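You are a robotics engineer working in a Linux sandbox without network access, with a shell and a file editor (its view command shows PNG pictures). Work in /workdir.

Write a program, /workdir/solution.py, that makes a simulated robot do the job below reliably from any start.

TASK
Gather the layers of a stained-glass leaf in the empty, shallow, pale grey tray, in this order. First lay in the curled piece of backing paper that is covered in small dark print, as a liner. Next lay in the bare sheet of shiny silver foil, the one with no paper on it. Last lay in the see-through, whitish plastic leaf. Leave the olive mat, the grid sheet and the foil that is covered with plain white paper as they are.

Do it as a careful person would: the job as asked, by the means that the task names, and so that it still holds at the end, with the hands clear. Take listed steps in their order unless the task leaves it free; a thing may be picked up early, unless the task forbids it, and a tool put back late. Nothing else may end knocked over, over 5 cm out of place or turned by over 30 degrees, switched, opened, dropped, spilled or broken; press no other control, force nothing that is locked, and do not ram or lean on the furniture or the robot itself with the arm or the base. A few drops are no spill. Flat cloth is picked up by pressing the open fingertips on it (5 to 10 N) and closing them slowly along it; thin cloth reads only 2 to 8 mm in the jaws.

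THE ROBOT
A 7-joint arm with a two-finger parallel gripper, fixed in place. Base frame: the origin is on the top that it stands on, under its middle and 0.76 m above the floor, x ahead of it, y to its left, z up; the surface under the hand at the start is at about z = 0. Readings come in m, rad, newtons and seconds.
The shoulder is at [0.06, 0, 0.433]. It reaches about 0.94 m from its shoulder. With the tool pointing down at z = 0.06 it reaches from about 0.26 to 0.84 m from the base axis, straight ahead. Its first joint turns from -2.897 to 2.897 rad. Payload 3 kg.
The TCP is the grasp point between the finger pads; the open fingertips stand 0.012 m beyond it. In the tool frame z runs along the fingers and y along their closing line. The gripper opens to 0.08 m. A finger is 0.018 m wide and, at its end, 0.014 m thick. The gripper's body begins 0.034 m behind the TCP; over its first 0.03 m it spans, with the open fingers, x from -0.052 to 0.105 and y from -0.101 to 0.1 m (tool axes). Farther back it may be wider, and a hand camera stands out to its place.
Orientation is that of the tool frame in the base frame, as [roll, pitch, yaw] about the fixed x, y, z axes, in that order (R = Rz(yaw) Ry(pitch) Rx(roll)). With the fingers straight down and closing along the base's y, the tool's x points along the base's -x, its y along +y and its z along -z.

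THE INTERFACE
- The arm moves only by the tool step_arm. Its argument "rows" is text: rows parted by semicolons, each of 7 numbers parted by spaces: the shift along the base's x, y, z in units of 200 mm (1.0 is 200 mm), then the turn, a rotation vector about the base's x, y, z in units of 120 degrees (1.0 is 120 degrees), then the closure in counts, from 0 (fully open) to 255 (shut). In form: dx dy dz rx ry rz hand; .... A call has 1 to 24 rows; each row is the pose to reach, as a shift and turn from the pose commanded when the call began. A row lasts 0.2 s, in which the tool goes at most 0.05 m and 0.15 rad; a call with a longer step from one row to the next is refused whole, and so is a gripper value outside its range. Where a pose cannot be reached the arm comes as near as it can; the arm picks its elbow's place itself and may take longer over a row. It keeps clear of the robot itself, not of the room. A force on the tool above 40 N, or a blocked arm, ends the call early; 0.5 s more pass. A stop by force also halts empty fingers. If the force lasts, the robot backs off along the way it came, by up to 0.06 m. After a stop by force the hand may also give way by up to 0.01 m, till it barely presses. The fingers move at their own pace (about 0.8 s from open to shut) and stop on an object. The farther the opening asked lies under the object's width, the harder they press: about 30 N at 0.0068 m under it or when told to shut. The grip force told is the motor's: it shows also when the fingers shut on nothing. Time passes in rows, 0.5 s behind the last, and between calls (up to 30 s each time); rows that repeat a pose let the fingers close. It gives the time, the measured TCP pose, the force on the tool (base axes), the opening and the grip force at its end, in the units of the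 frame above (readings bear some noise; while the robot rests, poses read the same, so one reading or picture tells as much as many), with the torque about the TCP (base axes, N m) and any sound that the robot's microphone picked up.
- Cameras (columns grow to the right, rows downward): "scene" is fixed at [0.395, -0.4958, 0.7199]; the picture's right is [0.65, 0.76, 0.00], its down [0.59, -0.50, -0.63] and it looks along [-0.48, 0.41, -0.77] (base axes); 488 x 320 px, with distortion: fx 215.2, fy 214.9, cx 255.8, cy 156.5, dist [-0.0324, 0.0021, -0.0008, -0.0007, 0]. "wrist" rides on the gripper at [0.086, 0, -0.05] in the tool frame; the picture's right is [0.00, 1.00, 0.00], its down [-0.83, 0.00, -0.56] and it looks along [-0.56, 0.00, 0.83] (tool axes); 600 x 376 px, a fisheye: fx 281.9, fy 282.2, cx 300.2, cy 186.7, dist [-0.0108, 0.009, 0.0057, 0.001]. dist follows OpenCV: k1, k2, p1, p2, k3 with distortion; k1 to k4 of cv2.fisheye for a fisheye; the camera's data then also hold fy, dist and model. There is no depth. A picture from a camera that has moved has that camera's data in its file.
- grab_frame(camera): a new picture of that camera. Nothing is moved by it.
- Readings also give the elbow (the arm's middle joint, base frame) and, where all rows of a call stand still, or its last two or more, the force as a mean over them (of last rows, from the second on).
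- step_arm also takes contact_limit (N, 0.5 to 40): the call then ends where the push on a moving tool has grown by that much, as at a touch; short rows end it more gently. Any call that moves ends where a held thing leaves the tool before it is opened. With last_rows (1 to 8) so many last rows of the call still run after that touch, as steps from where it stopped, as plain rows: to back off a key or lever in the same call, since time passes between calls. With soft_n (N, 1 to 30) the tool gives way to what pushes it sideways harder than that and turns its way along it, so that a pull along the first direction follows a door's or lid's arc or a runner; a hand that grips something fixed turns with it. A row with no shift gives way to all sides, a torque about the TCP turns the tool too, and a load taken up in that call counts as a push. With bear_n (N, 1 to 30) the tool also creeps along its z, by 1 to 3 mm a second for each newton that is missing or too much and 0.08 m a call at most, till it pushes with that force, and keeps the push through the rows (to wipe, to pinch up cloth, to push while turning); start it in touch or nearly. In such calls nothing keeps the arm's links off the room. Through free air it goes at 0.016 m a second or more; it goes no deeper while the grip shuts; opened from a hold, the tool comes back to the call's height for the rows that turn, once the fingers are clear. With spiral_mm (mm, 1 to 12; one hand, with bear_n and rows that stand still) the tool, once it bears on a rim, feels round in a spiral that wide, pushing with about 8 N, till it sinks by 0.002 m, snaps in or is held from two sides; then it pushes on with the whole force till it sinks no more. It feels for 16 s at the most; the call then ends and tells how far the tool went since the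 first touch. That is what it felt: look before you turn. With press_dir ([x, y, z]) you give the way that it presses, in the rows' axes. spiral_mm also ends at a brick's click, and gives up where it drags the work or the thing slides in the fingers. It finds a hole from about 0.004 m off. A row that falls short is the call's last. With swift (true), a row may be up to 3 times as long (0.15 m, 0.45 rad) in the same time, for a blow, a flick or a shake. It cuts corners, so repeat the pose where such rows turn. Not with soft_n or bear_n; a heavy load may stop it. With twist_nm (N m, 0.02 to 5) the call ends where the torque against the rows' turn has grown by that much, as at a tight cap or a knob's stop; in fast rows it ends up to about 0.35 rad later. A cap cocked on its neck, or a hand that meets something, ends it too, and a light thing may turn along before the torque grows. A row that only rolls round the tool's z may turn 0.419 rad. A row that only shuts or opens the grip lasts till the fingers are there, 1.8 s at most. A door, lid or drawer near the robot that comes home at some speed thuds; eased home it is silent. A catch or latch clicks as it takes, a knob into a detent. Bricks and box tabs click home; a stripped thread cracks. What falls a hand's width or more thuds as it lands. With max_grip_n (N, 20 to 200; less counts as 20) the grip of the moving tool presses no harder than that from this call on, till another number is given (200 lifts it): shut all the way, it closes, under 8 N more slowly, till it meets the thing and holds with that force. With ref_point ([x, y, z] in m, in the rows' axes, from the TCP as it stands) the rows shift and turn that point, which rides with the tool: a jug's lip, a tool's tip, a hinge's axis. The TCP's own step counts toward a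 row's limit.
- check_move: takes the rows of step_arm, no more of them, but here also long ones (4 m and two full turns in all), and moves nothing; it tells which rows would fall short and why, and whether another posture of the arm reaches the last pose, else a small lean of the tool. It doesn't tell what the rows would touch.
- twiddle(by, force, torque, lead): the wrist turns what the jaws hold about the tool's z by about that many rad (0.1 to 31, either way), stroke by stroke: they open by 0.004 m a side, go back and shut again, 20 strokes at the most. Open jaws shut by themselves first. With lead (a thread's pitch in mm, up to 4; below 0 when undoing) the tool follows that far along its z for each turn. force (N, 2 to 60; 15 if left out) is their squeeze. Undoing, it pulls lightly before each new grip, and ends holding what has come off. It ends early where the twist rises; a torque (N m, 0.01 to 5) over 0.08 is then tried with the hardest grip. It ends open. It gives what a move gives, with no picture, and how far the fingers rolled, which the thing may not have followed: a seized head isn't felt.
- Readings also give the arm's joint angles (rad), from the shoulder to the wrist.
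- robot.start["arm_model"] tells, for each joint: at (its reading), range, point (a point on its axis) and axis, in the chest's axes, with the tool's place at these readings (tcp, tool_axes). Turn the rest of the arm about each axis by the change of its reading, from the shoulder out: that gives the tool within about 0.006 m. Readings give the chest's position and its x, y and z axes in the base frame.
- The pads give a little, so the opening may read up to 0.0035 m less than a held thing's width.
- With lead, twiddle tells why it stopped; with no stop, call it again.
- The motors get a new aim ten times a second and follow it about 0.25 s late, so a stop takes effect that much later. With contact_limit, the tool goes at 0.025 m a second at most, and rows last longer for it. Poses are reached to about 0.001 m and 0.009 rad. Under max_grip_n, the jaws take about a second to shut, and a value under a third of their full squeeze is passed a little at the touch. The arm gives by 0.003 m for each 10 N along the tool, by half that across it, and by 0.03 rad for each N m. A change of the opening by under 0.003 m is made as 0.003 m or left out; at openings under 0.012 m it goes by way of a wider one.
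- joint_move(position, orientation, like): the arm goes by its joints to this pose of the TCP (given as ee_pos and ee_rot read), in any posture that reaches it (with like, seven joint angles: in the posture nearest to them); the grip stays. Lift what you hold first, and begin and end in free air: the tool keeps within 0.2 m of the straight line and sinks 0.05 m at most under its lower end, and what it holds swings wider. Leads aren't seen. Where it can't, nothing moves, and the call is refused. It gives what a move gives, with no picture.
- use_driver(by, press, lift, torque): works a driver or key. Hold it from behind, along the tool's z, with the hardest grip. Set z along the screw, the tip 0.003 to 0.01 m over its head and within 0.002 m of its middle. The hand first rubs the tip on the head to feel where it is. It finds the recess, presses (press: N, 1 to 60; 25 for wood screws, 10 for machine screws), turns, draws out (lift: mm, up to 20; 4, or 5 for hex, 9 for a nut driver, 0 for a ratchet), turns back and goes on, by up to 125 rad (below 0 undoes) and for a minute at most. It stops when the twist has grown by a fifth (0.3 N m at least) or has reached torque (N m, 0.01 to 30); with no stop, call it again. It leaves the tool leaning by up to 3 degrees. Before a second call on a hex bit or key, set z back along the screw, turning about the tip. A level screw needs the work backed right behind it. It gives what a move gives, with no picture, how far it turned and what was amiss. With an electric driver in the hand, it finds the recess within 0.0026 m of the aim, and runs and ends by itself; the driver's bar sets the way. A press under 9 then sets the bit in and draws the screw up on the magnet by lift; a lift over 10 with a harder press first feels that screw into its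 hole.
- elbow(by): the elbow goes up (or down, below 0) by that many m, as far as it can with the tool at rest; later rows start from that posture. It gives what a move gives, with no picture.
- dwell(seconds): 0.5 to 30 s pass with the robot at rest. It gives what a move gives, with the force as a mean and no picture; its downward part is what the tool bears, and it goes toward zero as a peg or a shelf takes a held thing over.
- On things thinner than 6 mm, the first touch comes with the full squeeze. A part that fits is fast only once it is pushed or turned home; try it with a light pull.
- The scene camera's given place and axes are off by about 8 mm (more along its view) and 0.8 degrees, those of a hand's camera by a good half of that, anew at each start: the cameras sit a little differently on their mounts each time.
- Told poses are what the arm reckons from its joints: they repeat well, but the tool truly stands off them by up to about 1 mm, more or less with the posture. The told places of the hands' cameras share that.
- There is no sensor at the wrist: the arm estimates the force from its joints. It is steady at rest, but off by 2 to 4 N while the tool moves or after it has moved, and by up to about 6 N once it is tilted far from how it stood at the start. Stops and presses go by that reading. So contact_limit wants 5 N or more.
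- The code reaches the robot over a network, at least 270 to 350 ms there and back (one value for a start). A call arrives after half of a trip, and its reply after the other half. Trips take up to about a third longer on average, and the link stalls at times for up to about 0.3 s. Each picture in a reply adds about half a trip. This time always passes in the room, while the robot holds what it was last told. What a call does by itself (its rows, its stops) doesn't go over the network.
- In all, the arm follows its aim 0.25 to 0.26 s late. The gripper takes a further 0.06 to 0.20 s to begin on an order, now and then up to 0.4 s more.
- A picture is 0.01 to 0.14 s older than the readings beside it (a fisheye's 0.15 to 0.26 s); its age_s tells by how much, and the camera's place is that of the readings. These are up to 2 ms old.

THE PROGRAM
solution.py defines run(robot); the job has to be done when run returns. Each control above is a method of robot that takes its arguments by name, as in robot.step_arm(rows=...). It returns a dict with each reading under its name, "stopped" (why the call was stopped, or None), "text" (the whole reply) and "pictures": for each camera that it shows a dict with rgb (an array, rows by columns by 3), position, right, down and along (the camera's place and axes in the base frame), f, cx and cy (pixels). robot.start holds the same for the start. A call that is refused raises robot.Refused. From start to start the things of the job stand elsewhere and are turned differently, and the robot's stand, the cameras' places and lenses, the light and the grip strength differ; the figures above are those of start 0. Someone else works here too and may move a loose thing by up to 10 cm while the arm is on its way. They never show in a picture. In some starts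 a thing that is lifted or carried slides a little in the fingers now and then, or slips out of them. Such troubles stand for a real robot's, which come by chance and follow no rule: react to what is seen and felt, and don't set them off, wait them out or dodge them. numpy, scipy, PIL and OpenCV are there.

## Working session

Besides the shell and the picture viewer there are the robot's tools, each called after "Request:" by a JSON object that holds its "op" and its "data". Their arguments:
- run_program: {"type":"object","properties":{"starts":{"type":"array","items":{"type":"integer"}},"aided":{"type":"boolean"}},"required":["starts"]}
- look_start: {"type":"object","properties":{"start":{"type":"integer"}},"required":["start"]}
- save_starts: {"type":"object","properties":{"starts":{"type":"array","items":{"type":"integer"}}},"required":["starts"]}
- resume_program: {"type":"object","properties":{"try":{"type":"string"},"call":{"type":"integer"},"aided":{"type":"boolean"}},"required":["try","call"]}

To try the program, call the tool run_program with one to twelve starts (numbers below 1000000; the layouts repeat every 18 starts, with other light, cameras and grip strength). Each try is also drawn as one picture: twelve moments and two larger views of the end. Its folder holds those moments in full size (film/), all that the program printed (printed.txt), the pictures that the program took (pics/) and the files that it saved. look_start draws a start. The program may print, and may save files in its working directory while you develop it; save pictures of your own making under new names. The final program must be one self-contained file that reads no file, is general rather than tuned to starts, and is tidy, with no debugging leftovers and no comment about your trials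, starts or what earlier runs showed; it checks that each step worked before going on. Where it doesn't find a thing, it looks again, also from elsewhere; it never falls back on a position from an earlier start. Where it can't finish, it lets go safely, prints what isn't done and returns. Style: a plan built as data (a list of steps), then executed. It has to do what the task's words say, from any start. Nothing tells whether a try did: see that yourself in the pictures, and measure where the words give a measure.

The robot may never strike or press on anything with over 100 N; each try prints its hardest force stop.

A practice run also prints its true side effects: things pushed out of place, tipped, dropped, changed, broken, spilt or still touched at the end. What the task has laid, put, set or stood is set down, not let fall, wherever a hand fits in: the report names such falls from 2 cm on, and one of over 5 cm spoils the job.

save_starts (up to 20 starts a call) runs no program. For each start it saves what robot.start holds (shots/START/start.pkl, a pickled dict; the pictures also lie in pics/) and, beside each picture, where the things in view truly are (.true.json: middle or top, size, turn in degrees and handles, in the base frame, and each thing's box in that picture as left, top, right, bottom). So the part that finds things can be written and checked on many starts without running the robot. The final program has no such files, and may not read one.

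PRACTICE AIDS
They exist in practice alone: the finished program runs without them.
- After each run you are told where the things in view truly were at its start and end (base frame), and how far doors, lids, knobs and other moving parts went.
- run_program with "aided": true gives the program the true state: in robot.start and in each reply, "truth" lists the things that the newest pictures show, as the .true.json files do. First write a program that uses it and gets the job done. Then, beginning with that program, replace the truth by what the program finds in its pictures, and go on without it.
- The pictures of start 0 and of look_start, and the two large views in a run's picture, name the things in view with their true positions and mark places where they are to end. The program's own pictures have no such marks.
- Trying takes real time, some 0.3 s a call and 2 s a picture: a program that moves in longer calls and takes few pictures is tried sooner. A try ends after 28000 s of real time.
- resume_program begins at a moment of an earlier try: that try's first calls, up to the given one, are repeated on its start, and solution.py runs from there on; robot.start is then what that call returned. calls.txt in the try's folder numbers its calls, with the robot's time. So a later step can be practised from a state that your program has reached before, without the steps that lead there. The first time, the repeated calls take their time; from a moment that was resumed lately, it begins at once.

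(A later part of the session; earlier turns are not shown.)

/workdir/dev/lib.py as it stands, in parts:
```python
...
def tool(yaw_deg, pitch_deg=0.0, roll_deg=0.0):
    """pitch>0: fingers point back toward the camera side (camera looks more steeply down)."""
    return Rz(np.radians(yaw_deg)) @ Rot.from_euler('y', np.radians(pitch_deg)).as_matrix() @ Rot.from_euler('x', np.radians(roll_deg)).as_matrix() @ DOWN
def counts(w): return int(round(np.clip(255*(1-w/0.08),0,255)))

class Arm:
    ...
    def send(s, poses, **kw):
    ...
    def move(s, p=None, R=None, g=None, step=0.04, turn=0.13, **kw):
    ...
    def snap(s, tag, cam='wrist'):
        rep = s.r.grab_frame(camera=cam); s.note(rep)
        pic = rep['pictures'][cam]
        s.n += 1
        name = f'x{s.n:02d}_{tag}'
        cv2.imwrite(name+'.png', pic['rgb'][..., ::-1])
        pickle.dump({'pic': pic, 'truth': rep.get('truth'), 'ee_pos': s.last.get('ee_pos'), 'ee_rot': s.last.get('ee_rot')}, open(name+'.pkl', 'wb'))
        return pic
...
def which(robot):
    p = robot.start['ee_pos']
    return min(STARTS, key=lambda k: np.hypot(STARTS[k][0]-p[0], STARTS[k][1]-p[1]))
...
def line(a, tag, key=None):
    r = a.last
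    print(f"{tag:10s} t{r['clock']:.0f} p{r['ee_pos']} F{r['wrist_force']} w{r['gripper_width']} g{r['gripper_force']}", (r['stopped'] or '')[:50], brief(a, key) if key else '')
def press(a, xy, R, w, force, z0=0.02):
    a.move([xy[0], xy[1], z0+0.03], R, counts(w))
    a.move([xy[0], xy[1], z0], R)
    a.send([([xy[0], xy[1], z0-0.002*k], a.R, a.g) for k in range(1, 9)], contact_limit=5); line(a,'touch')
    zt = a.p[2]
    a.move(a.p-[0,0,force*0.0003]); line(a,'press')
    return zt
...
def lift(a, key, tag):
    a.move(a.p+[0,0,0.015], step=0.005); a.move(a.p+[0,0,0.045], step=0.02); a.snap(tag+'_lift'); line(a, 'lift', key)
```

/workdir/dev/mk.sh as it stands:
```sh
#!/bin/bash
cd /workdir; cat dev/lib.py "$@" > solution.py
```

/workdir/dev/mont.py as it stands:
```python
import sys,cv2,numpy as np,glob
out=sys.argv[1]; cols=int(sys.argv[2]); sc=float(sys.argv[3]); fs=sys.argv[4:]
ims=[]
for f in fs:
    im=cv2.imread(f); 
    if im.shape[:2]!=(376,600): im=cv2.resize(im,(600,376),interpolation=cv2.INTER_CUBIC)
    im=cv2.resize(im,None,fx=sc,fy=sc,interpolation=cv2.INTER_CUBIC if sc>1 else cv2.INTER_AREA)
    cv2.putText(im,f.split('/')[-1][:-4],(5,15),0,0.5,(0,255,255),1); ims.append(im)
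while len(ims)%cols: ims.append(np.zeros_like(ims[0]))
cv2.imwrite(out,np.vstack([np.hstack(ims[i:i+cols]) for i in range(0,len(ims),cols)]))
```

Request:
{"op": "run_program", "data": {"starts": [7,9,2,15,6,10], "aided": true}}

```text
start 7: the program ran to its end; ended at 24 s after 17 calls; force stops 0; side effects: spare foil is still touched; picture: runs/006_start7/film.png
truly, at the start (base frame, m): printed backing paper middle [0.298, 0.165, 0.004], its own corners [[0.289, 0.118, 0.01], [0.357, 0.119, 0.001], [0.356, 0.213, 0.0], [0.287, 0.212, 0.01]], 77% lying open; marker tray middle [0.205, 0.537, 0.011], turned 1.0 degrees; flat foil piece middle [0.58, 0.1, 0.0], its own corners [[0.514, 0.045, 0.0], [0.653, 0.055, 0.0], [0.646, 0.155, 0.0], [0.507, 0.145, 0.0]], 100% lying open; uncolored acetate leaf middle [0.135, 0.402, 0.0], its own corners [[0.101, 0.393, 0.0], [0.145, 0.367, 0.0], [0.164, 0.41, 0.0], [0.127, 0.436, 0.0]], 100% lying open; marker middle [0.384, 0.274, 0.008], turned 5.0 degrees; brush tip cap middle [0.41, 0.263, 0.008], turned 176.0 degrees; marker middle [0.413, 0.308, 0.008], turned 176.0 degrees; fine tip cap middle [0.397, 0.35, 0.008], turned 28.0 degrees; brush tip cap middle [0.377, 0.229, 0.008], turned -23.0 degrees; marker middle [0.449, 0.31, 0.007], turned 9.0 degrees; brush tip cap middle [0.457, 0.265, 0.007], turned 9.0 degrees; marker middle [0.475, 0.261, 0.007], turned -176.0 degrees; fine tip cap middle [0.47, 0.338, 0.007], turned -176.0 degrees; fine tip cap middle [0.419, 0.385, 0.007], turned 176.0 degrees; fine tip cap middle [0.437, 0.386, 0.007], turned 9.0 degrees; brush tip cap middle [0.478, 0.216, 0.007], turned -176.0 degrees
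truly, at the end (base frame, m): printed backing paper middle [0.298, 0.165, 0.004], its own corners [[0.289, 0.118, 0.01], [0.357, 0.119, 0.001], [0.356, 0.213, 0.0], [0.287, 0.212, 0.01]], 77% lying open; marker tray middle [0.205, 0.537, 0.011], turned 1.0 degrees; flat foil piece middle [0.579, 0.1, 0.058], its own corners [[0.511, 0.074, 0.047], [0.649, 0.078, 0.047], [0.648, 0.125, 0.044], [0.509, 0.119, 0.045]], 51% lying open; uncolored acetate leaf middle [0.135, 0.402, 0.0], its own corners [[0.101, 0.393, 0.0], [0.145, 0.367, 0.0], [0.164, 0.41, 0.0], [0.127, 0.436, 0.0]], 100% lying open; ink pad middle [0.73, 0.125, 0.008], turned 0.0 degrees; brush tip cap middle [0.478, 0.216, 0.007], turned -176.0 degrees; card with a powdered leaf middle [0.585, 0.275, 0.0], its own corners [[0.635, 0.199, 0.0], [0.64, 0.347, 0.0], [0.535, 0.351, 0.0], [0.53, 0.203, 0.0]], 100% lying open; marker middle [0.475, 0.261, 0.007], turned -176.0 degrees; brush tip cap middle [0.457, 0.265, 0.007], turned 9.0 degrees; brush tip cap middle [0.41, 0.263, 0.008], turned 176.0 degrees; brush tip cap middle [0.377, 0.229, 0.008], turned -23.0 degrees; felt ink dauber middle [0.83, 0.16, 0.032], turned 0.0 degrees; wood block stamp middle [0.835, 0.09, 0.014], turned 6.0 degrees; marker middle [0.449, 0.31, 0.007], turned 9.0 degrees; marker middle [0.384, 0.274, 0.008], turned 5.0 degrees; marker middle [0.413, 0.308, 0.008], turned 176.0 degrees
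touch      t7 p[0.5809, 0.1002, 0.0135] F[-0.8, -0.2, 1.1] w0.0659 g0.0 stopped in row 5: the force on the tool changed by 
press      t8 p[0.5808, 0.1002, 0.0135] F[-0.4, -0.1, 4.6] w0.0659 g0.0  
foil_50    t10 p[0.5805, 0.1, 0.0134] F[-0.7, -0.9, 5.1] w0.0496 g1.0  c[0.58, 0.1, 0.004] top 0.019 open 0.97 z[0.0, 0.0, 0.0, 0.0]
foil_30    t14 p[0.5805, 0.1001, 0.0134] F[-1.2, -0.4, 3.8] w0.0293 g0.6  c[0.58, 0.1, 0.005] top 0.024 open 0.73 z[0.0, 0.0, 0.0, 0.0]
foil_15    t17 p[0.5806, 0.1, 0.0135] F[-0.1, 0.5, 3.7] w0.0143 g0.8  c[0.58, 0.1, 0.005] top 0.025 open 0.62 z[0.0, 0.0, 0.0, 0.0]
foil_0     t20 p[0.5807, 0.1004, 0.0135] F[-0.2, 0.3, 4.4] w0.0017 g21.8  c[0.58, 0.1, 0.005] top 0.025 open 0.66 z[0.0, 0.0, 0.0, 0.0]
lift       t23 p[0.5796, 0.1001, 0.071] F[0.1, -0.3, 1.5] w0.0017 g22.1  c[0.579, 0.1, 0.058] top 0.083 open 0.51 z[0.047, 0.047, 0.044, 0.045]

start 9: the program ran to its end; ended at 28 s after 18 calls; force stops 0; side effects: spare foil is still touched; picture: runs/006_start9/film.png
truly, at the start (base frame, m): printed backing paper middle [0.298, 0.165, 0.004], its own corners [[0.289, 0.118, 0.01], [0.357, 0.119, 0.001], [0.356, 0.213, 0.0], [0.287, 0.212, 0.01]], 77% lying open; marker tray middle [0.237, 0.525, 0.011], turned 166.0 degrees; flat foil piece middle [0.58, 0.1, 0.0], its own corners [[0.514, 0.045, 0.0], [0.653, 0.055, 0.0], [0.646, 0.155, 0.0], [0.507, 0.145, 0.0]], 100% lying open; uncolored acetate leaf middle [0.135, 0.402, 0.0], its own corners [[0.101, 0.393, 0.0], [0.145, 0.367, 0.0], [0.164, 0.41, 0.0], [0.127, 0.436, 0.0]], 100% lying open; brush tip cap middle [0.41, 0.263, 0.008], turned 176.0 degrees; marker middle [0.384, 0.274, 0.008], turned 5.0 degrees; marker middle [0.413, 0.308, 0.008],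 turned 176.0 degrees; brush tip cap middle [0.377, 0.229, 0.008], turned -23.0 degrees; brush tip cap middle [0.457, 0.265, 0.007], turned 9.0 degrees; marker middle [0.449, 0.31, 0.007], turned 9.0 degrees; fine tip cap middle [0.397, 0.35, 0.008], turned 28.0 degrees; marker middle [0.475, 0.261, 0.007], turned -176.0 degrees; fine tip cap middle [0.47, 0.338, 0.007], turned -176.0 degrees; brush tip cap middle [0.478, 0.216, 0.007], turned -176.0 degrees; fine tip cap middle [0.419, 0.385, 0.007], turned 176.0 degrees; fine tip cap middle [0.437, 0.386, 0.007], turned 9.0 degrees
truly, at the end (base frame, m): printed backing paper middle [0.298, 0.165, 0.004], its own corners [[0.289, 0.118, 0.01], [0.357, 0.119, 0.001], [0.356, 0.213, 0.0], [0.287, 0.212, 0.01]], 77% lying open; marker tray middle [0.237, 0.525, 0.011], turned 166.0 degrees; flat foil piece middle [0.569, 0.098, 0.045], its own corners [[0.545, 0.047, 0.047], [0.608, 0.052, 0.006], [0.596, 0.151, 0.003], [0.535, 0.144, 0.047]], 56% lying open; uncolored acetate leaf middle [0.135, 0.402, 0.0], its own corners [[0.101, 0.393, 0.0], [0.145, 0.367, 0.0], [0.164, 0.41, 0.0], [0.127, 0.436, 0.0]], 100% lying open; brush tip cap middle [0.478, 0.216, 0.007], turned -176.0 degrees; ink pad middle [0.73, 0.125, 0.008], turned 0.0 degrees; card with a powdered leaf middle [0.585, 0.275, 0.0], its own corners [[0.635, 0.199, 0.0], [0.64, 0.347, 0.0], [0.535, 0.351, 0.0], [0.53, 0.203, 0.0]], 100% lying open; marker middle [0.475, 0.261, 0.007], turned -176.0 degrees; brush tip cap middle [0.457, 0.265, 0.007], turned 9.0 degrees; brush tip cap middle [0.41, 0.263, 0.008], turned 176.0 degrees; brush tip cap middle [0.377, 0.229, 0.008], turned -23.0 degrees; marker middle [0.449, 0.31, 0.007], turned 9.0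 degrees; marker middle [0.384, 0.274, 0.008], turned 5.0 degrees; marker middle [0.413, 0.308, 0.008], turned 176.0 degrees; felt ink dauber middle [0.83, 0.16, 0.032], turned 0.0 degrees; wood block stamp middle [0.835, 0.09, 0.014], turned 6.0 degrees
touch      t10 p[0.5602, 0.1003, 0.0132] F[-1.7, 0.7, -0.5] w0.066 g0.1 stopped in row 5: the force on the tool changed by 
press      t11 p[0.5605, 0.0999, 0.013] F[-1.6, 1.2, 4.7] w0.066 g0.8  
foil_50    t13 p[0.5604, 0.0999, 0.013] F[-0.8, 0.8, 4.3] w0.0483 g0.1  c[0.578, 0.099, 0.003] top 0.019 open 1.0 z[0.0, 0.0, 0.0, 0.0]
foil_30    t17 p[0.5604, 0.1001, 0.013] F[-1.2, 1.3, 4.3] w0.0285 g0.0  c[0.575, 0.099, 0.003] top 0.023 open 0.91 z[0.0, 0.0, 0.0, 0.0]
foil_15    t20 p[0.5602, 0.0997, 0.013] F[-1.8, 1.8, 4.5] w0.0133 g0.8  c[0.575, 0.099, 0.003] top 0.023 open 0.77 z[0.0, 0.0, 0.0, 0.0]
foil_0     t23 p[0.561, 0.0999, 0.0129] F[-0.8, 1.0, 4.3] w0.0016 g39.3  c[0.577, 0.099, 0.004] top 0.023 open 0.78 z[0.0, 0.0, 0.004, 0.0]
lift       t27 p[0.5593, 0.0993, 0.0704] F[-1.8, 0.4, 0.6] w0.0016 g39.1  c[0.569, 0.098, 0.045] top 0.081 open 0.56 z[0.047, 0.006, 0.003, 0.047]

start 2: the program ran to its end; ended at 25 s after 17 calls; force stops 0; side effects: leaf clear2 is still touched; picture: runs/006_start2/film.png
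truly, at the start (base frame, m): printed backing paper middle [0.298, 0.165, 0.004], its own corners [[0.289, 0.118, 0.01], [0.357, 0.119, 0.001], [0.356, 0.213, 0.0], [0.287, 0.212, 0.01]], 77% lying open; marker tray middle [0.224, 0.564, 0.011], turned -170.0 degrees; flat foil piece middle [0.58, 0.1, 0.0], its own corners [[0.514, 0.045, 0.0], [0.653, 0.055, 0.0], [0.646, 0.155, 0.0], [0.507, 0.145, 0.0]], 100% lying open; uncolored acetate leaf middle [0.135, 0.402, 0.0], its own corners [[0.101, 0.393, 0.0], [0.145, 0.367, 0.0], [0.164, 0.41, 0.0], [0.127, 0.436, 0.0]], 100% lying open; bone folder middle [0.263, 0.39, 0.003], turned 8.0 degrees; pen pot middle [0.05, 0.585, 0.049], turned 0.0 degrees; white backing paper middle [0.191, 0.195, 0.003], its own corners [[0.13, 0.134, 0.001], [0.221, 0.18, 0.018], [0.257, 0.255, 0.007], [0.11, 0.222, 0.001]], 95% lying open; grid paper sheet middle [0.198, 0.2, 0.0], its own corners [[-0.018, 0.06, 0.0], [0.414, 0.06, 0.0], [0.414, 0.34, 0.0], [-0.018, 0.34, 0.0]], 100% lying open; pencil middle [-0.07, 0.4, 0.004], turned 80.0 degrees; crinkled foil piece middle [0.186, 0.184, 0.002], its own corners [[0.131, 0.123, 0.0], [0.243, 0.15, 0.004], [0.239, 0.244, 0.004], [0.115, 0.216, 0.001]], 100% lying open; glue bottle middle [-0.05, 0.6, 0.088], turned 0.0 degrees; silicone mat middle [0.233, 0.167, 0.001], its own corners [[0.184, 0.074, 0.001], [0.326, 0.118, 0.001], [0.283, 0.26, 0.001], [0.14, 0.216, 0.001]], 100% lying open; fine tip cap middle [0.397, 0.35, 0.008], turned 28.0 degrees; marker middle [0.384, 0.274, 0.008], turned 5.0 degrees; lid middle [0.39, 0.59, 0.066], turned 0.0 degrees; eraser middle [-0.12, 0.285, 0.006], turned 15.0 degrees
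truly, at the end (base frame, m): printed backing paper middle [0.298, 0.165, 0.004], its own corners [[0.289, 0.118, 0.01], [0.357, 0.119, 0.001], [0.356, 0.213, 0.0], [0.287, 0.212, 0.01]], 77% lying open; marker tray middle [0.224, 0.564, 0.011], turned -170.0 degrees; flat foil piece middle [0.58, 0.1, 0.0], its own corners [[0.514, 0.045, 0.0], [0.653, 0.055, 0.0], [0.646, 0.155, 0.0], [0.507, 0.145, 0.0]], 100% lying open; uncolored acetate leaf middle [0.136, 0.404, 0.067], its own corners [[0.129, 0.394, 0.051], [0.138, 0.376, 0.075], [0.14, 0.411, 0.054], [0.135, 0.434, 0.069]], 37% lying open; bone folder middle [0.263, 0.39, 0.003], turned 8.0 degrees; pen pot middle [0.05, 0.585, 0.049], turned 0.0 degrees; pencil middle [-0.07, 0.4, 0.004], turned 80.0 degrees; grid paper sheet middle [0.198, 0.2, 0.0], its own corners [[-0.018, 0.06, 0.0], [0.414, 0.06, 0.0], [0.414, 0.34, 0.0], [-0.018, 0.34, 0.0]], 100% lying open; white backing paper middle [0.191, 0.195, 0.003], its own corners [[0.13, 0.134, 0.001], [0.221, 0.18, 0.018], [0.257, 0.255, 0.007], [0.11, 0.222, 0.001]], 95% lying open; crinkled foil piece middle [0.186, 0.184, 0.002], its own corners [[0.131, 0.123, 0.0], [0.243, 0.15, 0.004], [0.239, 0.244, 0.004], [0.115, 0.216, 0.001]], 100% lying open; silicone mat middle [0.233, 0.167, 0.001], its own corners [[0.184, 0.074, 0.001], [0.326, 0.118, 0.001], [0.283, 0.26, 0.001], [0.14, 0.216, 0.001]], 100% lying open; glue bottle middle [-0.05, 0.6, 0.088], turned 0.0 degrees; marker middle [0.384, 0.274, 0.008], turned 5.0 degrees; fine tip cap middle [0.419, 0.385, 0.007], turned 176.0 degrees; marker middle [0.413, 0.308, 0.008], turned 176.0 degrees; brush tip cap middle [0.377, 0.229, 0.008], turned -23.0 degrees
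touch      t8 p[0.1351, 0.4024, 0.0131] F[0.1, -1.2, 0.4] w0.0459 g0.1 stopped in row 6: the force on the tool changed by 
press      t9 p[0.1352, 0.4029, 0.013] F[-0.4, -3.1, 15.7] w0.0459 g0.1  
leaf_35    t11 p[0.1352, 0.4044, 0.0139] F[0.7, -0.5, 3.2] w0.0347 g1.4 stopped in row 4: the held thing left the tool; th c[0.136, 0.404, 0.006] top 0.015 open 0.95 z[0.0, 0.01, 0.0, 0.007]
leaf_25    t14 p[0.1352, 0.405, 0.0146] F[1.2, 0.3, 4.6] w0.0248 g2.5  c[0.136, 0.405, 0.008] top 0.019 open 0.8 z[0.0, 0.013, 0.0, 0.009]
leaf_12    t17 p[0.1355, 0.4054, 0.0152] F[0.6, -0.3, 7.4] w0.0139 g9.2  c[0.136, 0.405, 0.01] top 0.022 open 0.59 z[0.0, 0.017, 0.0, 0.015]
leaf_0     t20 p[0.1353, 0.4055, 0.0157] F[0.5, -0.6, 8.0] w0.003 g29.7  c[0.136, 0.405, 0.01] top 0.025 open 0.43 z[0.0, 0.018, 0.0, 0.012]
lift       t23 p[0.1352, 0.404, 0.0727] F[1.8, -0.1, -0.9] w0.0023 g30.2  c[0.136, 0.404, 0.067] top 0.082 open 0.37 z[0.051, 0.075, 0.054, 0.069]

start 15: the program ran to its end; ended at 26 s after 17 calls; force stops 0; side effects: leaf clear2 is still touched; picture: runs/006_start15/film.png
truly, at the start (base frame, m): printed backing paper middle [0.298, 0.165, 0.004], its own corners [[0.289, 0.118, 0.01], [0.357, 0.119, 0.001], [0.356, 0.213, 0.0], [0.287, 0.212, 0.01]], 77% lying open; marker tray middle [0.214, 0.562, 0.011], turned -85.0 degrees; flat foil piece middle [0.58, 0.1, 0.0], its own corners [[0.514, 0.045, 0.0], [0.653, 0.055, 0.0], [0.646, 0.155, 0.0], [0.507, 0.145, 0.0]], 100% lying open; uncolored acetate leaf middle [0.135, 0.402, 0.0], its own corners [[0.101, 0.393, 0.0], [0.145, 0.367, 0.0], [0.164, 0.41, 0.0], [0.127, 0.436, 0.0]], 100% lying open; glue bottle middle [-0.05, 0.6, 0.088], turned 0.0 degrees; pen pot middle [0.05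, 0.585, 0.049], turned 0.0 degrees; pencil middle [-0.07, 0.4, 0.004], turned 80.0 degrees; glue stick middle [-0.12, 0.61, 0.049], turned 0.0 degrees; eraser middle [-0.12, 0.285, 0.006], turned 15.0 degrees; embossing folder cover middle [-0.3, 0.422, 0.049], turned to -0.0 degrees (shut 0.0, open 99.0); press bed middle [-0.3, 0.425, 0.04], slid to 0.0 (shut 0.0, open 0.23); bone folder middle [0.263, 0.39, 0.003], turned 8.0 degrees; tape dispenser middle [-0.27, 0.595, 0.036], turned 0.0 degrees; white backing paper middle [0.191, 0.195, 0.003], its own corners [[0.13, 0.134, 0.001], [0.221, 0.18, 0.018], [0.257, 0.255, 0.007], [0.11, 0.222, 0.001]], 95% lying open; cream card middle [-0.105, 0.14, 0.0], its own corners [[-0.05, 0.068, 0.0], [-0.055, 0.216, 0.0], [-0.16, 0.212, 0.0], [-0.155, 0.064, 0.0]], 100% lying open; grid paper sheet middle [0.198, 0.2, 0.0], its own corners [[-0.018, 0.06, 0.0], [0.414, 0.06, 0.0], [0.414, 0.34, 0.0], [-0.018, 0.34, 0.0]], 100% lying open
truly, at the end (base frame, m): printed backing paper middle [0.298, 0.165, 0.004], its own corners [[0.289, 0.118, 0.01], [0.357, 0.119, 0.001], [0.356, 0.213, 0.0], [0.287, 0.212, 0.01]], 77% lying open; marker tray middle [0.214, 0.562, 0.011], turned -85.0 degrees; flat foil piece middle [0.58, 0.1, 0.0], its own corners [[0.514, 0.045, 0.0], [0.653, 0.055, 0.0], [0.646, 0.155, 0.0], [0.507, 0.145, 0.0]], 100% lying open; uncolored acetate leaf middle [0.125, 0.404, 0.066], its own corners [[0.121, 0.396, 0.064], [0.133, 0.375, 0.064], [0.127, 0.415, 0.043], [0.127, 0.43, 0.081]], 33% lying open; bone folder middle [0.263, 0.39, 0.003], turned 8.0 degrees; pen pot middle [0.05, 0.585, 0.049], turned 0.0 degrees; pencil middle [-0.07, 0.4, 0.004], turned 80.0 degrees; grid paper sheet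 middle [0.198, 0.2, 0.0], its own corners [[-0.018, 0.06, 0.0], [0.414, 0.06, 0.0], [0.414, 0.34, 0.0], [-0.018, 0.34, 0.0]], 100% lying open; white backing paper middle [0.191, 0.195, 0.003], its own corners [[0.13, 0.134, 0.001], [0.221, 0.18, 0.018], [0.257, 0.255, 0.007], [0.11, 0.222, 0.001]], 95% lying open; crinkled foil piece middle [0.186, 0.184, 0.002], its own corners [[0.131, 0.123, 0.0], [0.243, 0.15, 0.004], [0.239, 0.244, 0.004], [0.115, 0.216, 0.001]], 100% lying open; glue bottle middle [-0.05, 0.6, 0.088], turned 0.0 degrees; silicone mat middle [0.233, 0.167, 0.001], its own corners [[0.184, 0.074, 0.001], [0.326, 0.118, 0.001], [0.283, 0.26, 0.001], [0.14, 0.216, 0.001]], 100% lying open; fine tip cap middle [0.397, 0.35, 0.008], turned 28.0 degrees; marker middle [0.384, 0.274, 0.008], turned 5.0 degrees; fine tip cap middle [0.419, 0.385, 0.007], turned 176.0 degrees; marker middle [0.413, 0.308, 0.008], turned 176.0 degrees
truly, parts that move: embossing folder cover turns from 0 (shut) to 99 (open) degrees: -0 at the start, -0 to -0 on the way, -0 at the end; press bed slides from 0 (shut) to 230 (open) mm: 0 at the start, 0 to 0 on the way, 0 at the end
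touch      t8 p[0.1202, 0.4021, 0.0139] F[-0.2, 1.1, 1.2] w0.06 g0.2 stopped in row 5: the force on the tool changed by 
press      t9 p[0.1208, 0.403, 0.0133] F[-1.8, -1.0, 10.5] w0.0597 g0.1  
leaf_45    t11 p[0.1206, 0.4033, 0.0131] F[-1.5, -2.1, 18.0] w0.0453 g0.3  c[0.129, 0.404, 0.004] top 0.01 open 1.0 z[0.001, 0.001, 0.0, 0.007]
leaf_30    t14 p[0.1216, 0.4032, 0.0135] F[1.0, 0.7, 6.3] w0.0294 g1.6  c[0.126, 0.403, 0.008] top 0.02 open 0.84 z[0.002, 0.003, 0.0, 0.018]
leaf_15    t18 p[0.1211, 0.4036, 0.0153] F[0.8, 0.5, 2.2] w0.0147 g1.3 stopped in row 5: the held thing left the tool; th c[0.125, 0.404, 0.01] top 0.025 open 0.65 z[0.005, 0.004, 0.0, 0.022]
leaf_0     t21 p[0.1213, 0.4034, 0.0155] F[2.5, 0.5, 8.1] w0.0069 g14.7  c[0.126, 0.404, 0.011] top 0.027 open 0.52 z[0.005, 0.009, 0.0, 0.024]
lift       t25 p[0.1205, 0.403, 0.0742] F[-0.7, 1.7, 0.0] w0.0026 g20.5  c[0.124, 0.404, 0.066] top 0.084 open 0.33 z[0.064, 0.064, 0.043, 0.081]

start 6: the program ran to its end; ended at 31 s after 16 calls; force stops 0; side effects: printed backing is still touched; picture: runs/006_start6/film.png
truly, at the start (base frame, m): printed backing paper middle [0.298, 0.165, 0.004], its own corners [[0.289, 0.118, 0.01], [0.357, 0.119, 0.001], [0.356, 0.213, 0.0], [0.287, 0.212, 0.01]], 77% lying open; marker tray middle [0.232, 0.519, 0.011], turned 9.0 degrees; flat foil piece middle [0.58, 0.1, 0.0], its own corners [[0.514, 0.045, 0.0], [0.653, 0.055, 0.0], [0.646, 0.155, 0.0], [0.507, 0.145, 0.0]], 100% lying open; uncolored acetate leaf middle [0.135, 0.402, 0.0], its own corners [[0.101, 0.393, 0.0], [0.145, 0.367, 0.0], [0.164, 0.41, 0.0], [0.127, 0.436, 0.0]], 100% lying open; marker middle [0.384, 0.274, 0.008], turned 5.0 degrees; fine tip cap middle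 [0.397, 0.35, 0.008], turned 28.0 degrees; bone folder middle [0.263, 0.39, 0.003], turned 8.0 degrees; marker middle [0.413, 0.308, 0.008], turned 176.0 degrees; brush tip cap middle [0.377, 0.229, 0.008], turned -23.0 degrees; brush tip cap middle [0.41, 0.263, 0.008], turned 176.0 degrees; fine tip cap middle [0.419, 0.385, 0.007], turned 176.0 degrees; marker middle [0.449, 0.31, 0.007], turned 9.0 degrees; fine tip cap middle [0.437, 0.386, 0.007], turned 9.0 degrees; brush tip cap middle [0.457, 0.265, 0.007], turned 9.0 degrees; fine tip cap middle [0.47, 0.338, 0.007], turned -176.0 degrees; marker middle [0.475, 0.261, 0.007], turned -176.0 degrees
truly, at the end (base frame, m): printed backing paper middle [0.312, 0.165, 0.055], its own corners [[0.277, 0.118, 0.067], [0.368, 0.12, 0.026], [0.367, 0.214, 0.028], [0.307, 0.201, 0.065]], 72% lying open; marker tray middle [0.232, 0.519, 0.011], turned 9.0 degrees; flat foil piece middle [0.58, 0.1, 0.0], its own corners [[0.514, 0.045, 0.0], [0.653, 0.055, 0.0], [0.646, 0.155, 0.0], [0.507, 0.145, 0.0]], 100% lying open; uncolored acetate leaf middle [0.135, 0.402, 0.0], its own corners [[0.101, 0.393, 0.0], [0.145, 0.367, 0.0], [0.164, 0.41, 0.0], [0.127, 0.436, 0.0]], 100% lying open; silicone mat middle [0.233, 0.167, 0.001], its own corners [[0.184, 0.074, 0.001], [0.326, 0.118, 0.001], [0.283, 0.26, 0.001], [0.14, 0.216, 0.001]], 100% lying open; white backing paper middle [0.191, 0.195, 0.003], its own corners [[0.13, 0.134, 0.001], [0.221, 0.18, 0.018], [0.257, 0.255, 0.007], [0.11, 0.222, 0.001]], 95% lying open; grid paper sheet middle [0.198, 0.2, 0.0], its own corners [[-0.018, 0.06, 0.0], [0.414, 0.06, 0.0], [0.414, 0.34, 0.0], [-0.018, 0.34, 0.0]], 100% lying open; crinkled foil piece middle [0.186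, 0.184, 0.002], its own corners [[0.131, 0.123, 0.0], [0.243, 0.15, 0.004], [0.239, 0.244, 0.004], [0.115, 0.216, 0.001]], 100% lying open; brush tip cap middle [0.378, 0.229, 0.008], turned -103.0 degrees; brush tip cap middle [0.41, 0.263, 0.008], turned 176.0 degrees; marker middle [0.385, 0.274, 0.008], turned 95.0 degrees; brush tip cap middle [0.478, 0.216, 0.007], turned -176.0 degrees; brush tip cap middle [0.457, 0.265, 0.007], turned 9.0 degrees; marker middle [0.413, 0.308, 0.008], turned 176.0 degrees; marker middle [0.475, 0.261, 0.007], turned -176.0 degrees; fine tip cap middle [0.396, 0.35, 0.008], turned 84.0 degrees
paper_35   t10 p[0.2747, 0.135, 0.0162] F[-2.4, 0.7, -0.8] w0.0352 g0.0  c[0.299, 0.165, 0.004] top 0.011 open 0.77 z[0.01, 0.001, 0.001, 0.01]
paper_22   t17 p[0.2748, 0.135, 0.0161] F[-2.2, 0.8, -0.7] w0.0222 g0.3  c[0.306, 0.166, 0.006] top 0.02 open 0.78 z[0.008, 0.001, 0.001, 0.015]
paper_10   t19 p[0.2748, 0.135, 0.016] F[-2.2, 0.7, -0.6] w0.0089 g0.3  c[0.311, 0.167, 0.006] top 0.024 open 0.79 z[0.009, 0.0, 0.001, 0.012]
paper_0    t27 p[0.2748, 0.135, 0.016] F[-2.1, 0.6, -0.7] w0.0019 g17.4  c[0.313, 0.165, 0.005] top 0.024 open 0.78 z[0.007, 0.0, 0.0, 0.005]
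lift       t30 p[0.2744, 0.1346, 0.0763] F[-0.9, 1.7, -0.8] w0.0019 g17.9  c[0.312, 0.165, 0.055] top 0.085 open 0.72 z[0.067, 0.026, 0.028, 0.065]

start 10: the program ran to its end; ended at 28 s after 16 calls; force stops 0; side effects: printed backing is still touched; picture: runs/006_start10/film.png
truly, at the start (base frame, m): printed backing paper middle [0.298, 0.165, 0.004], its own corners [[0.289, 0.118, 0.01], [0.357, 0.119, 0.001], [0.356, 0.213, 0.0], [0.287, 0.212, 0.01]], 77% lying open; marker tray middle [0.243, 0.528, 0.011], turned -88.0 degrees; flat foil piece middle [0.58, 0.1, 0.0], its own corners [[0.514, 0.045, 0.0], [0.653, 0.055, 0.0], [0.646, 0.155, 0.0], [0.507, 0.145, 0.0]], 100% lying open; uncolored acetate leaf middle [0.135, 0.402, 0.0], its own corners [[0.101, 0.393, 0.0], [0.145, 0.367, 0.0], [0.164, 0.41, 0.0], [0.127, 0.436, 0.0]], 100% lying open; sponge middle [0.575, 0.435, 0.016]; fine tip cap middle [0.47, 0.338, 0.007], turned -176.0 degrees; card with a powdered leaf middle [0.585, 0.275, 0.0], its own corners [[0.635, 0.199, 0.0], [0.64, 0.347, 0.0], [0.535, 0.351, 0.0], [0.53, 0.203, 0.0]], 100% lying open; marker middle [0.449, 0.31, 0.007], turned 9.0 degrees; marker middle [0.475, 0.261, 0.007], turned -176.0 degrees; fine tip cap middle [0.437, 0.386, 0.007], turned 9.0 degrees; alcohol spray bottle trigger middle [0.469, 0.59, 0.18], turned to -0.0 degrees (shut 0.0, open 20.0); brush tip cap middle [0.457, 0.265, 0.007], turned 9.0 degrees; heat tool switch middle [0.758, 0.329, 0.047], turned to -12.0 degrees (shut -12.0, open 12.0); fine tip cap middle [0.419, 0.385, 0.007], turned 176.0 degrees; marker middle [0.413, 0.308, 0.008], turned 176.0 degrees; brush tip cap middle [0.478, 0.216, 0.007],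 turned -176.0 degrees
truly, at the end (base frame, m): printed backing paper middle [0.311, 0.165, 0.056], its own corners [[0.276, 0.118, 0.069], [0.368, 0.119, 0.03], [0.367, 0.213, 0.029], [0.306, 0.201, 0.064]], 73% lying open; marker tray middle [0.243, 0.528, 0.011], turned -88.0 degrees; flat foil piece middle [0.58, 0.1, 0.0], its own corners [[0.514, 0.045, 0.0], [0.653, 0.055, 0.0], [0.646, 0.155, 0.0], [0.507, 0.145, 0.0]], 100% lying open; uncolored acetate leaf middle [0.135, 0.402, 0.0], its own corners [[0.101, 0.393, 0.0], [0.145, 0.367, 0.0], [0.164, 0.41, 0.0], [0.127, 0.436, 0.0]], 100% lying open; silicone mat middle [0.233, 0.167, 0.001], its own corners [[0.184, 0.074, 0.001], [0.326, 0.118, 0.001], [0.283, 0.26, 0.001], [0.14, 0.216, 0.001]], 100% lying open; white backing paper middle [0.191, 0.195, 0.003], its own corners [[0.13, 0.134, 0.001], [0.221, 0.18, 0.018], [0.257, 0.255, 0.007], [0.11, 0.222, 0.001]], 95% lying open; grid paper sheet middle [0.198, 0.2, 0.0], its own corners [[-0.018, 0.06, 0.0], [0.414, 0.06, 0.0], [0.414, 0.34, 0.0], [-0.018, 0.34, 0.0]], 100% lying open; crinkled foil piece middle [0.186, 0.184, 0.002], its own corners [[0.131, 0.123, 0.0], [0.243, 0.15, 0.004], [0.239, 0.244, 0.004], [0.115, 0.216, 0.001]], 100% lying open; brush tip cap middle [0.377, 0.229, 0.008], turned -23.0 degrees; brush tip cap middle [0.41, 0.263, 0.008], turned 176.0 degrees; marker middle [0.384, 0.274, 0.008], turned 5.0 degrees; brush tip cap middle [0.478, 0.216, 0.007], turned -176.0 degrees; brush tip cap middle [0.457, 0.265, 0.007], turned 9.0 degrees; marker middle [0.413, 0.308, 0.008], turned 176.0 degrees; marker middle [0.475, 0.261, 0.007], turned -176.0 degrees; fine tip cap middle [0.397, 0.35, 0.008], turned 28.0 degrees
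truly, parts that move: alcohol spray bottle trigger turns from 0 (shut) to 20 (open) degrees: -0 at the start, -0 to -0 on the way, -0 at the end; heat tool switch turns from -12 (shut) to 12 (open) degrees: -12 at the start, -12 to -12 on the way, -12 at the end
paper_35   t10 p[0.2749, 0.1353, 0.0194] F[0.1, 0.4, 0.1] w0.035 g0.0  c[0.298, 0.165, 0.004] top 0.011 open 0.77 z[0.01, 0.001, 0.001, 0.01]
paper_22   t13 p[0.2749, 0.1353, 0.0194] F[0.1, 0.4, 0.2] w0.0201 g0.1  c[0.306, 0.167, 0.007] top 0.021 open 0.78 z[0.009, 0.001, 0.001, 0.012]
paper_10   t15 p[0.2749, 0.1353, 0.0193] F[0.2, 0.5, 0.1] w0.0091 g0.5  c[0.309, 0.17, 0.007] top 0.025 open 0.79 z[0.009, 0.0, 0.001, 0.009]
paper_0    t23 p[0.2749, 0.1353, 0.0192] F[0.2, 0.4, 0.2] w0.0015 g11.8  c[0.313, 0.165, 0.005] top 0.025 open 0.8 z[0.008, 0.0, 0.0, 0.004]
lift       t26 p[0.2745, 0.1352, 0.0797] F[0.7, 0.9, -0.3] w0.0015 g11.7  c[0.311, 0.165, 0.056] top 0.085 open 0.73 z[0.069, 0.03, 0.029, 0.064]
```

```bash
cd /workdir; python3 dev/mont.py pics/m.png 5 0.62 $(for s in 7 9 2 15 6 10; do ls runs/006_start$s/x0[1-5]*.png; done)
```

```text
(no output)
```

View /workdir/pics/m.png

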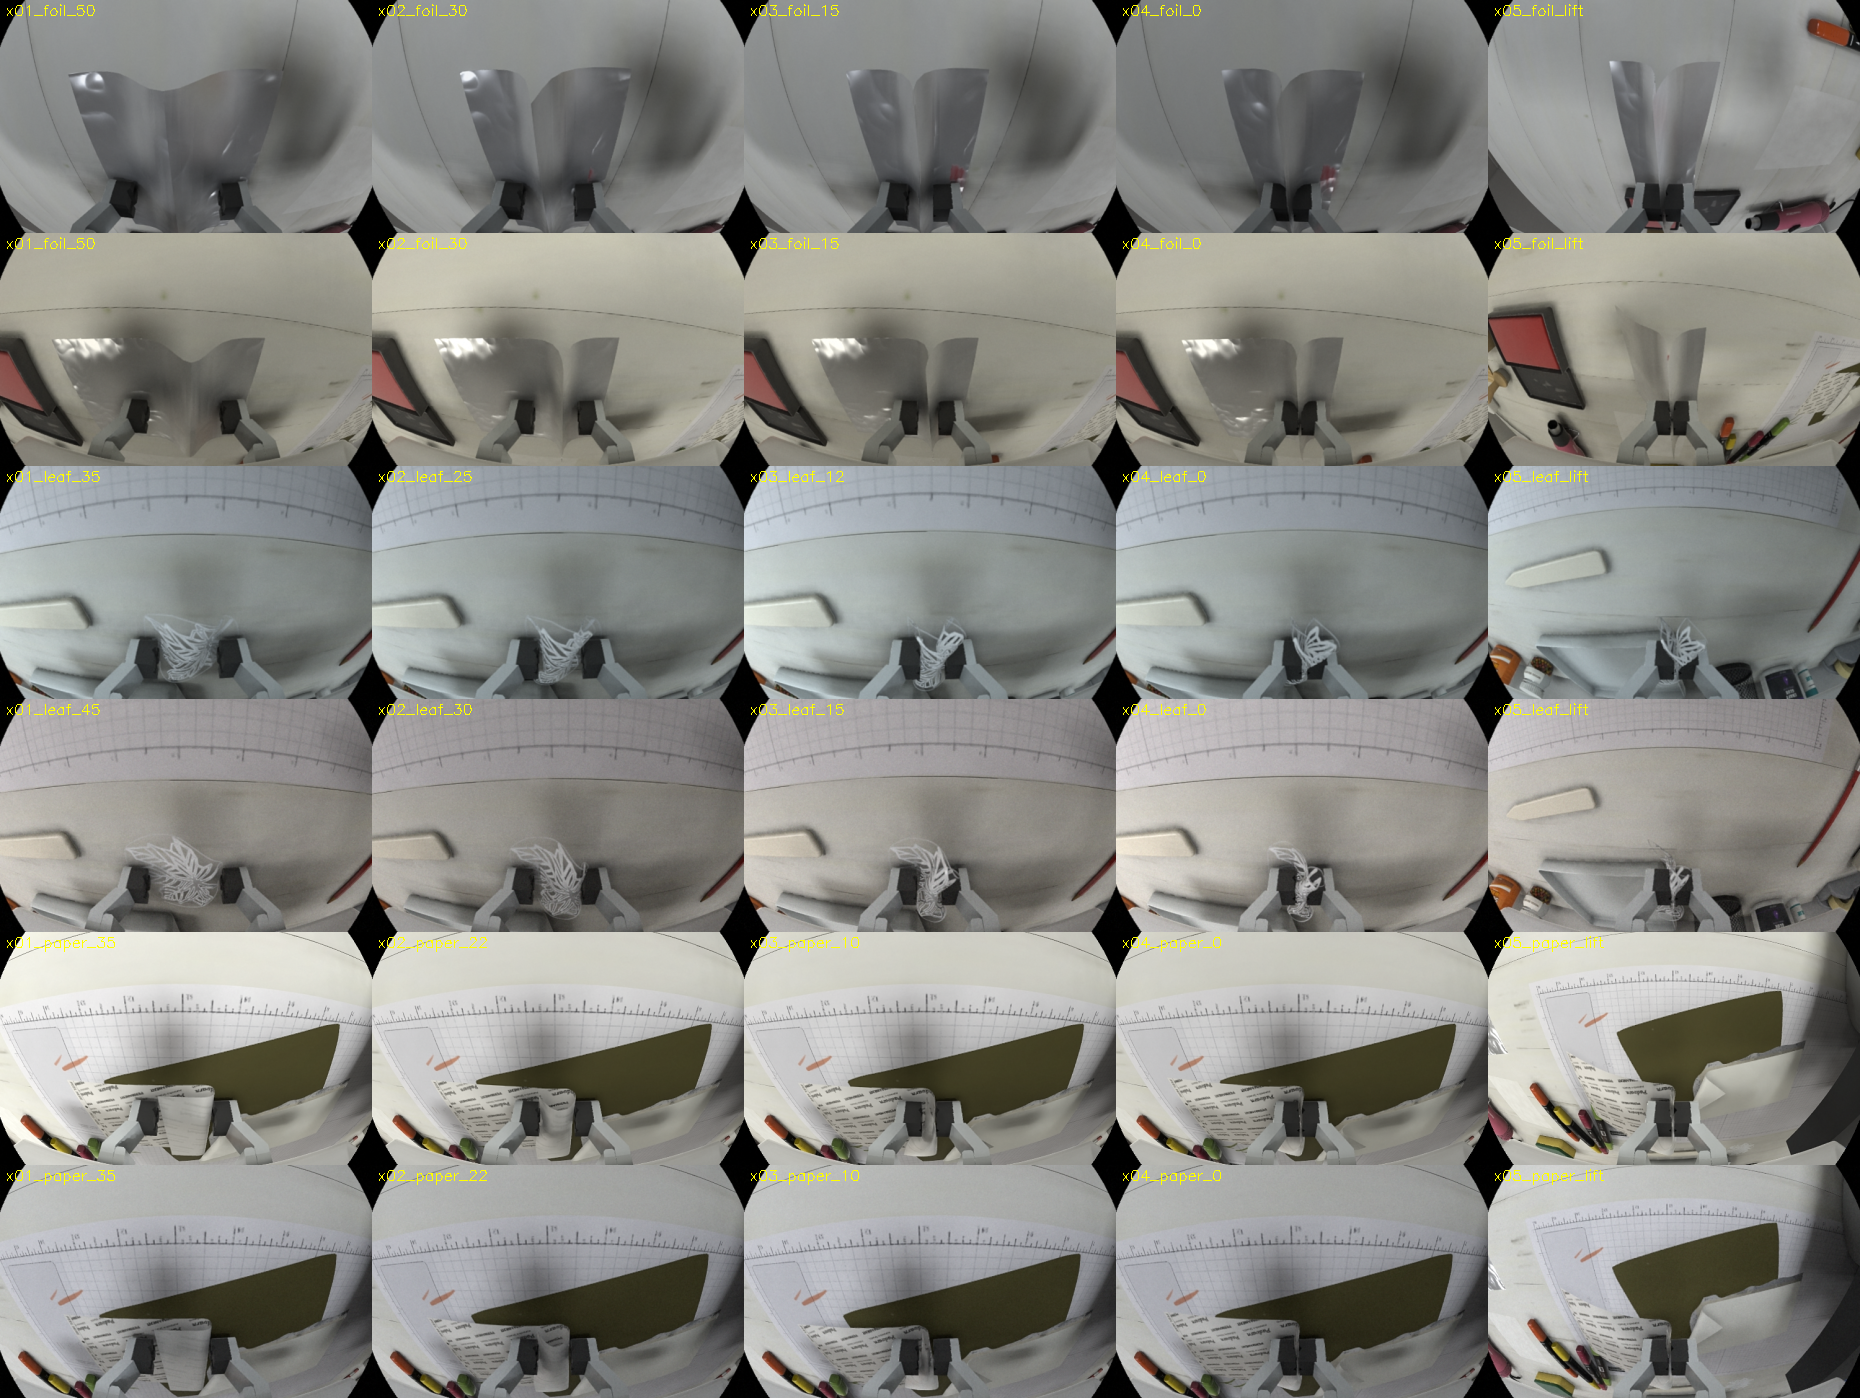

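```bash
cd /workdir; cat >> dev/lib.py <<'EOF'

import builtins
_log = open('log.txt', 'w')
def print(*x): builtins.print(*x, file=_log, flush=True)
def grip(a, w, per=0.004, hold=1, **kw):
    for _ in range(4):
        n = max(1, int(np.ceil(abs(counts(w)-a.g)/255*0.08/per)))
        gs = np.linspace(a.g, counts(w), n+1)[1:]
        p, R = a.p.copy(), a.R
        rep = a.send([(p, R, g) for g in gs]+[(p, R, gs[-1])]*hold, **kw)
        if not rep['stopped']: return rep
        line(a, 'gripstop'); a.g = counts(rep['gripper_width']); a.move(p)
def look(a, tag, key):
    a.snap(tag); line(a, tag, key)
EOF
cat > dev/e4.py <<'EOF'
def run(robot):
    a = Arm(robot); k = which(robot)
    if k in (7, 9):
        a.move([0.58,0.1,0.12], tool(4))
        press(a, (0.58,0.1), tool(4), 0.066, 8); grip(a, 0 if k==7 else 0.010); line(a,'closed'); lift(a, 'flat foil', 'foil')
        a.move([0.58,-0.02,0.08]); a.move([0.58,0.1,0.08]); look(a,'carried','flat foil')
        a.move([0.58,0.1,0.018], step=0.01); grip(a, 0.066); look(a,'opened','flat foil'); lift(a,'flat foil','after')
        press(a, (0.58,0.1), tool(4), 0.02, 5); grip(a, 0.07); look(a,'smoothed','flat foil'); lift(a,'flat foil','after2')
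    if k in (2, 15):
        a.move([0.135,0.402,0.15], tool(90))
        press(a, (0.135,0.402), tool(90), 0.046, 16); grip(a, 0 if k==2 else 0.018); line(a,'closed'); lift(a, 'acetate', 'leaf')
        a.move([0.135,0.33,0.08]); a.move([0.135,0.402,0.08]); look(a,'carried','acetate')
        a.move([0.135,0.402,0.022], step=0.01); grip(a, 0.066); look(a,'opened','acetate'); lift(a,'acetate','after')
        robot.dwell(seconds=3); look(a,'later','acetate')
    if k in (6, 10):
        a.move([0.33,0.17,0.15], tool(45)); a.move([0.28,0.165,0.10], tool(90))
        a.move([0.275,0.135,0.05], g=counts(0.055)); a.move([0.275,0.135,0.019], step=0.01); grip(a, 0 if k==6 else 0.008); line(a,'closed')
        lift(a, 'printed', 'paper')
        c = np.array({6:(0.232,0.519),10:(0.243,0.528)}[k])
        a.move([0.275,0.135,0.13]); a.move([0.26,0.35,0.13], tool(135)); a.move([c[0]+0.02,c[1]-0.04,0.13], tool(180)); look(a,'over','printed')
        a.move([c[0]+0.02,c[1]-0.04,0.06], step=0.015); look(a,'low','printed')
        a.move([c[0]+0.02,c[1]-0.04,0.023], step=0.01); look(a,'down','printed'); grip(a, 0.055); look(a,'opened','printed'); lift(a,'printed','after')
EOF
dev/mk.sh dev/e4.py
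```

```text
(no output)
```

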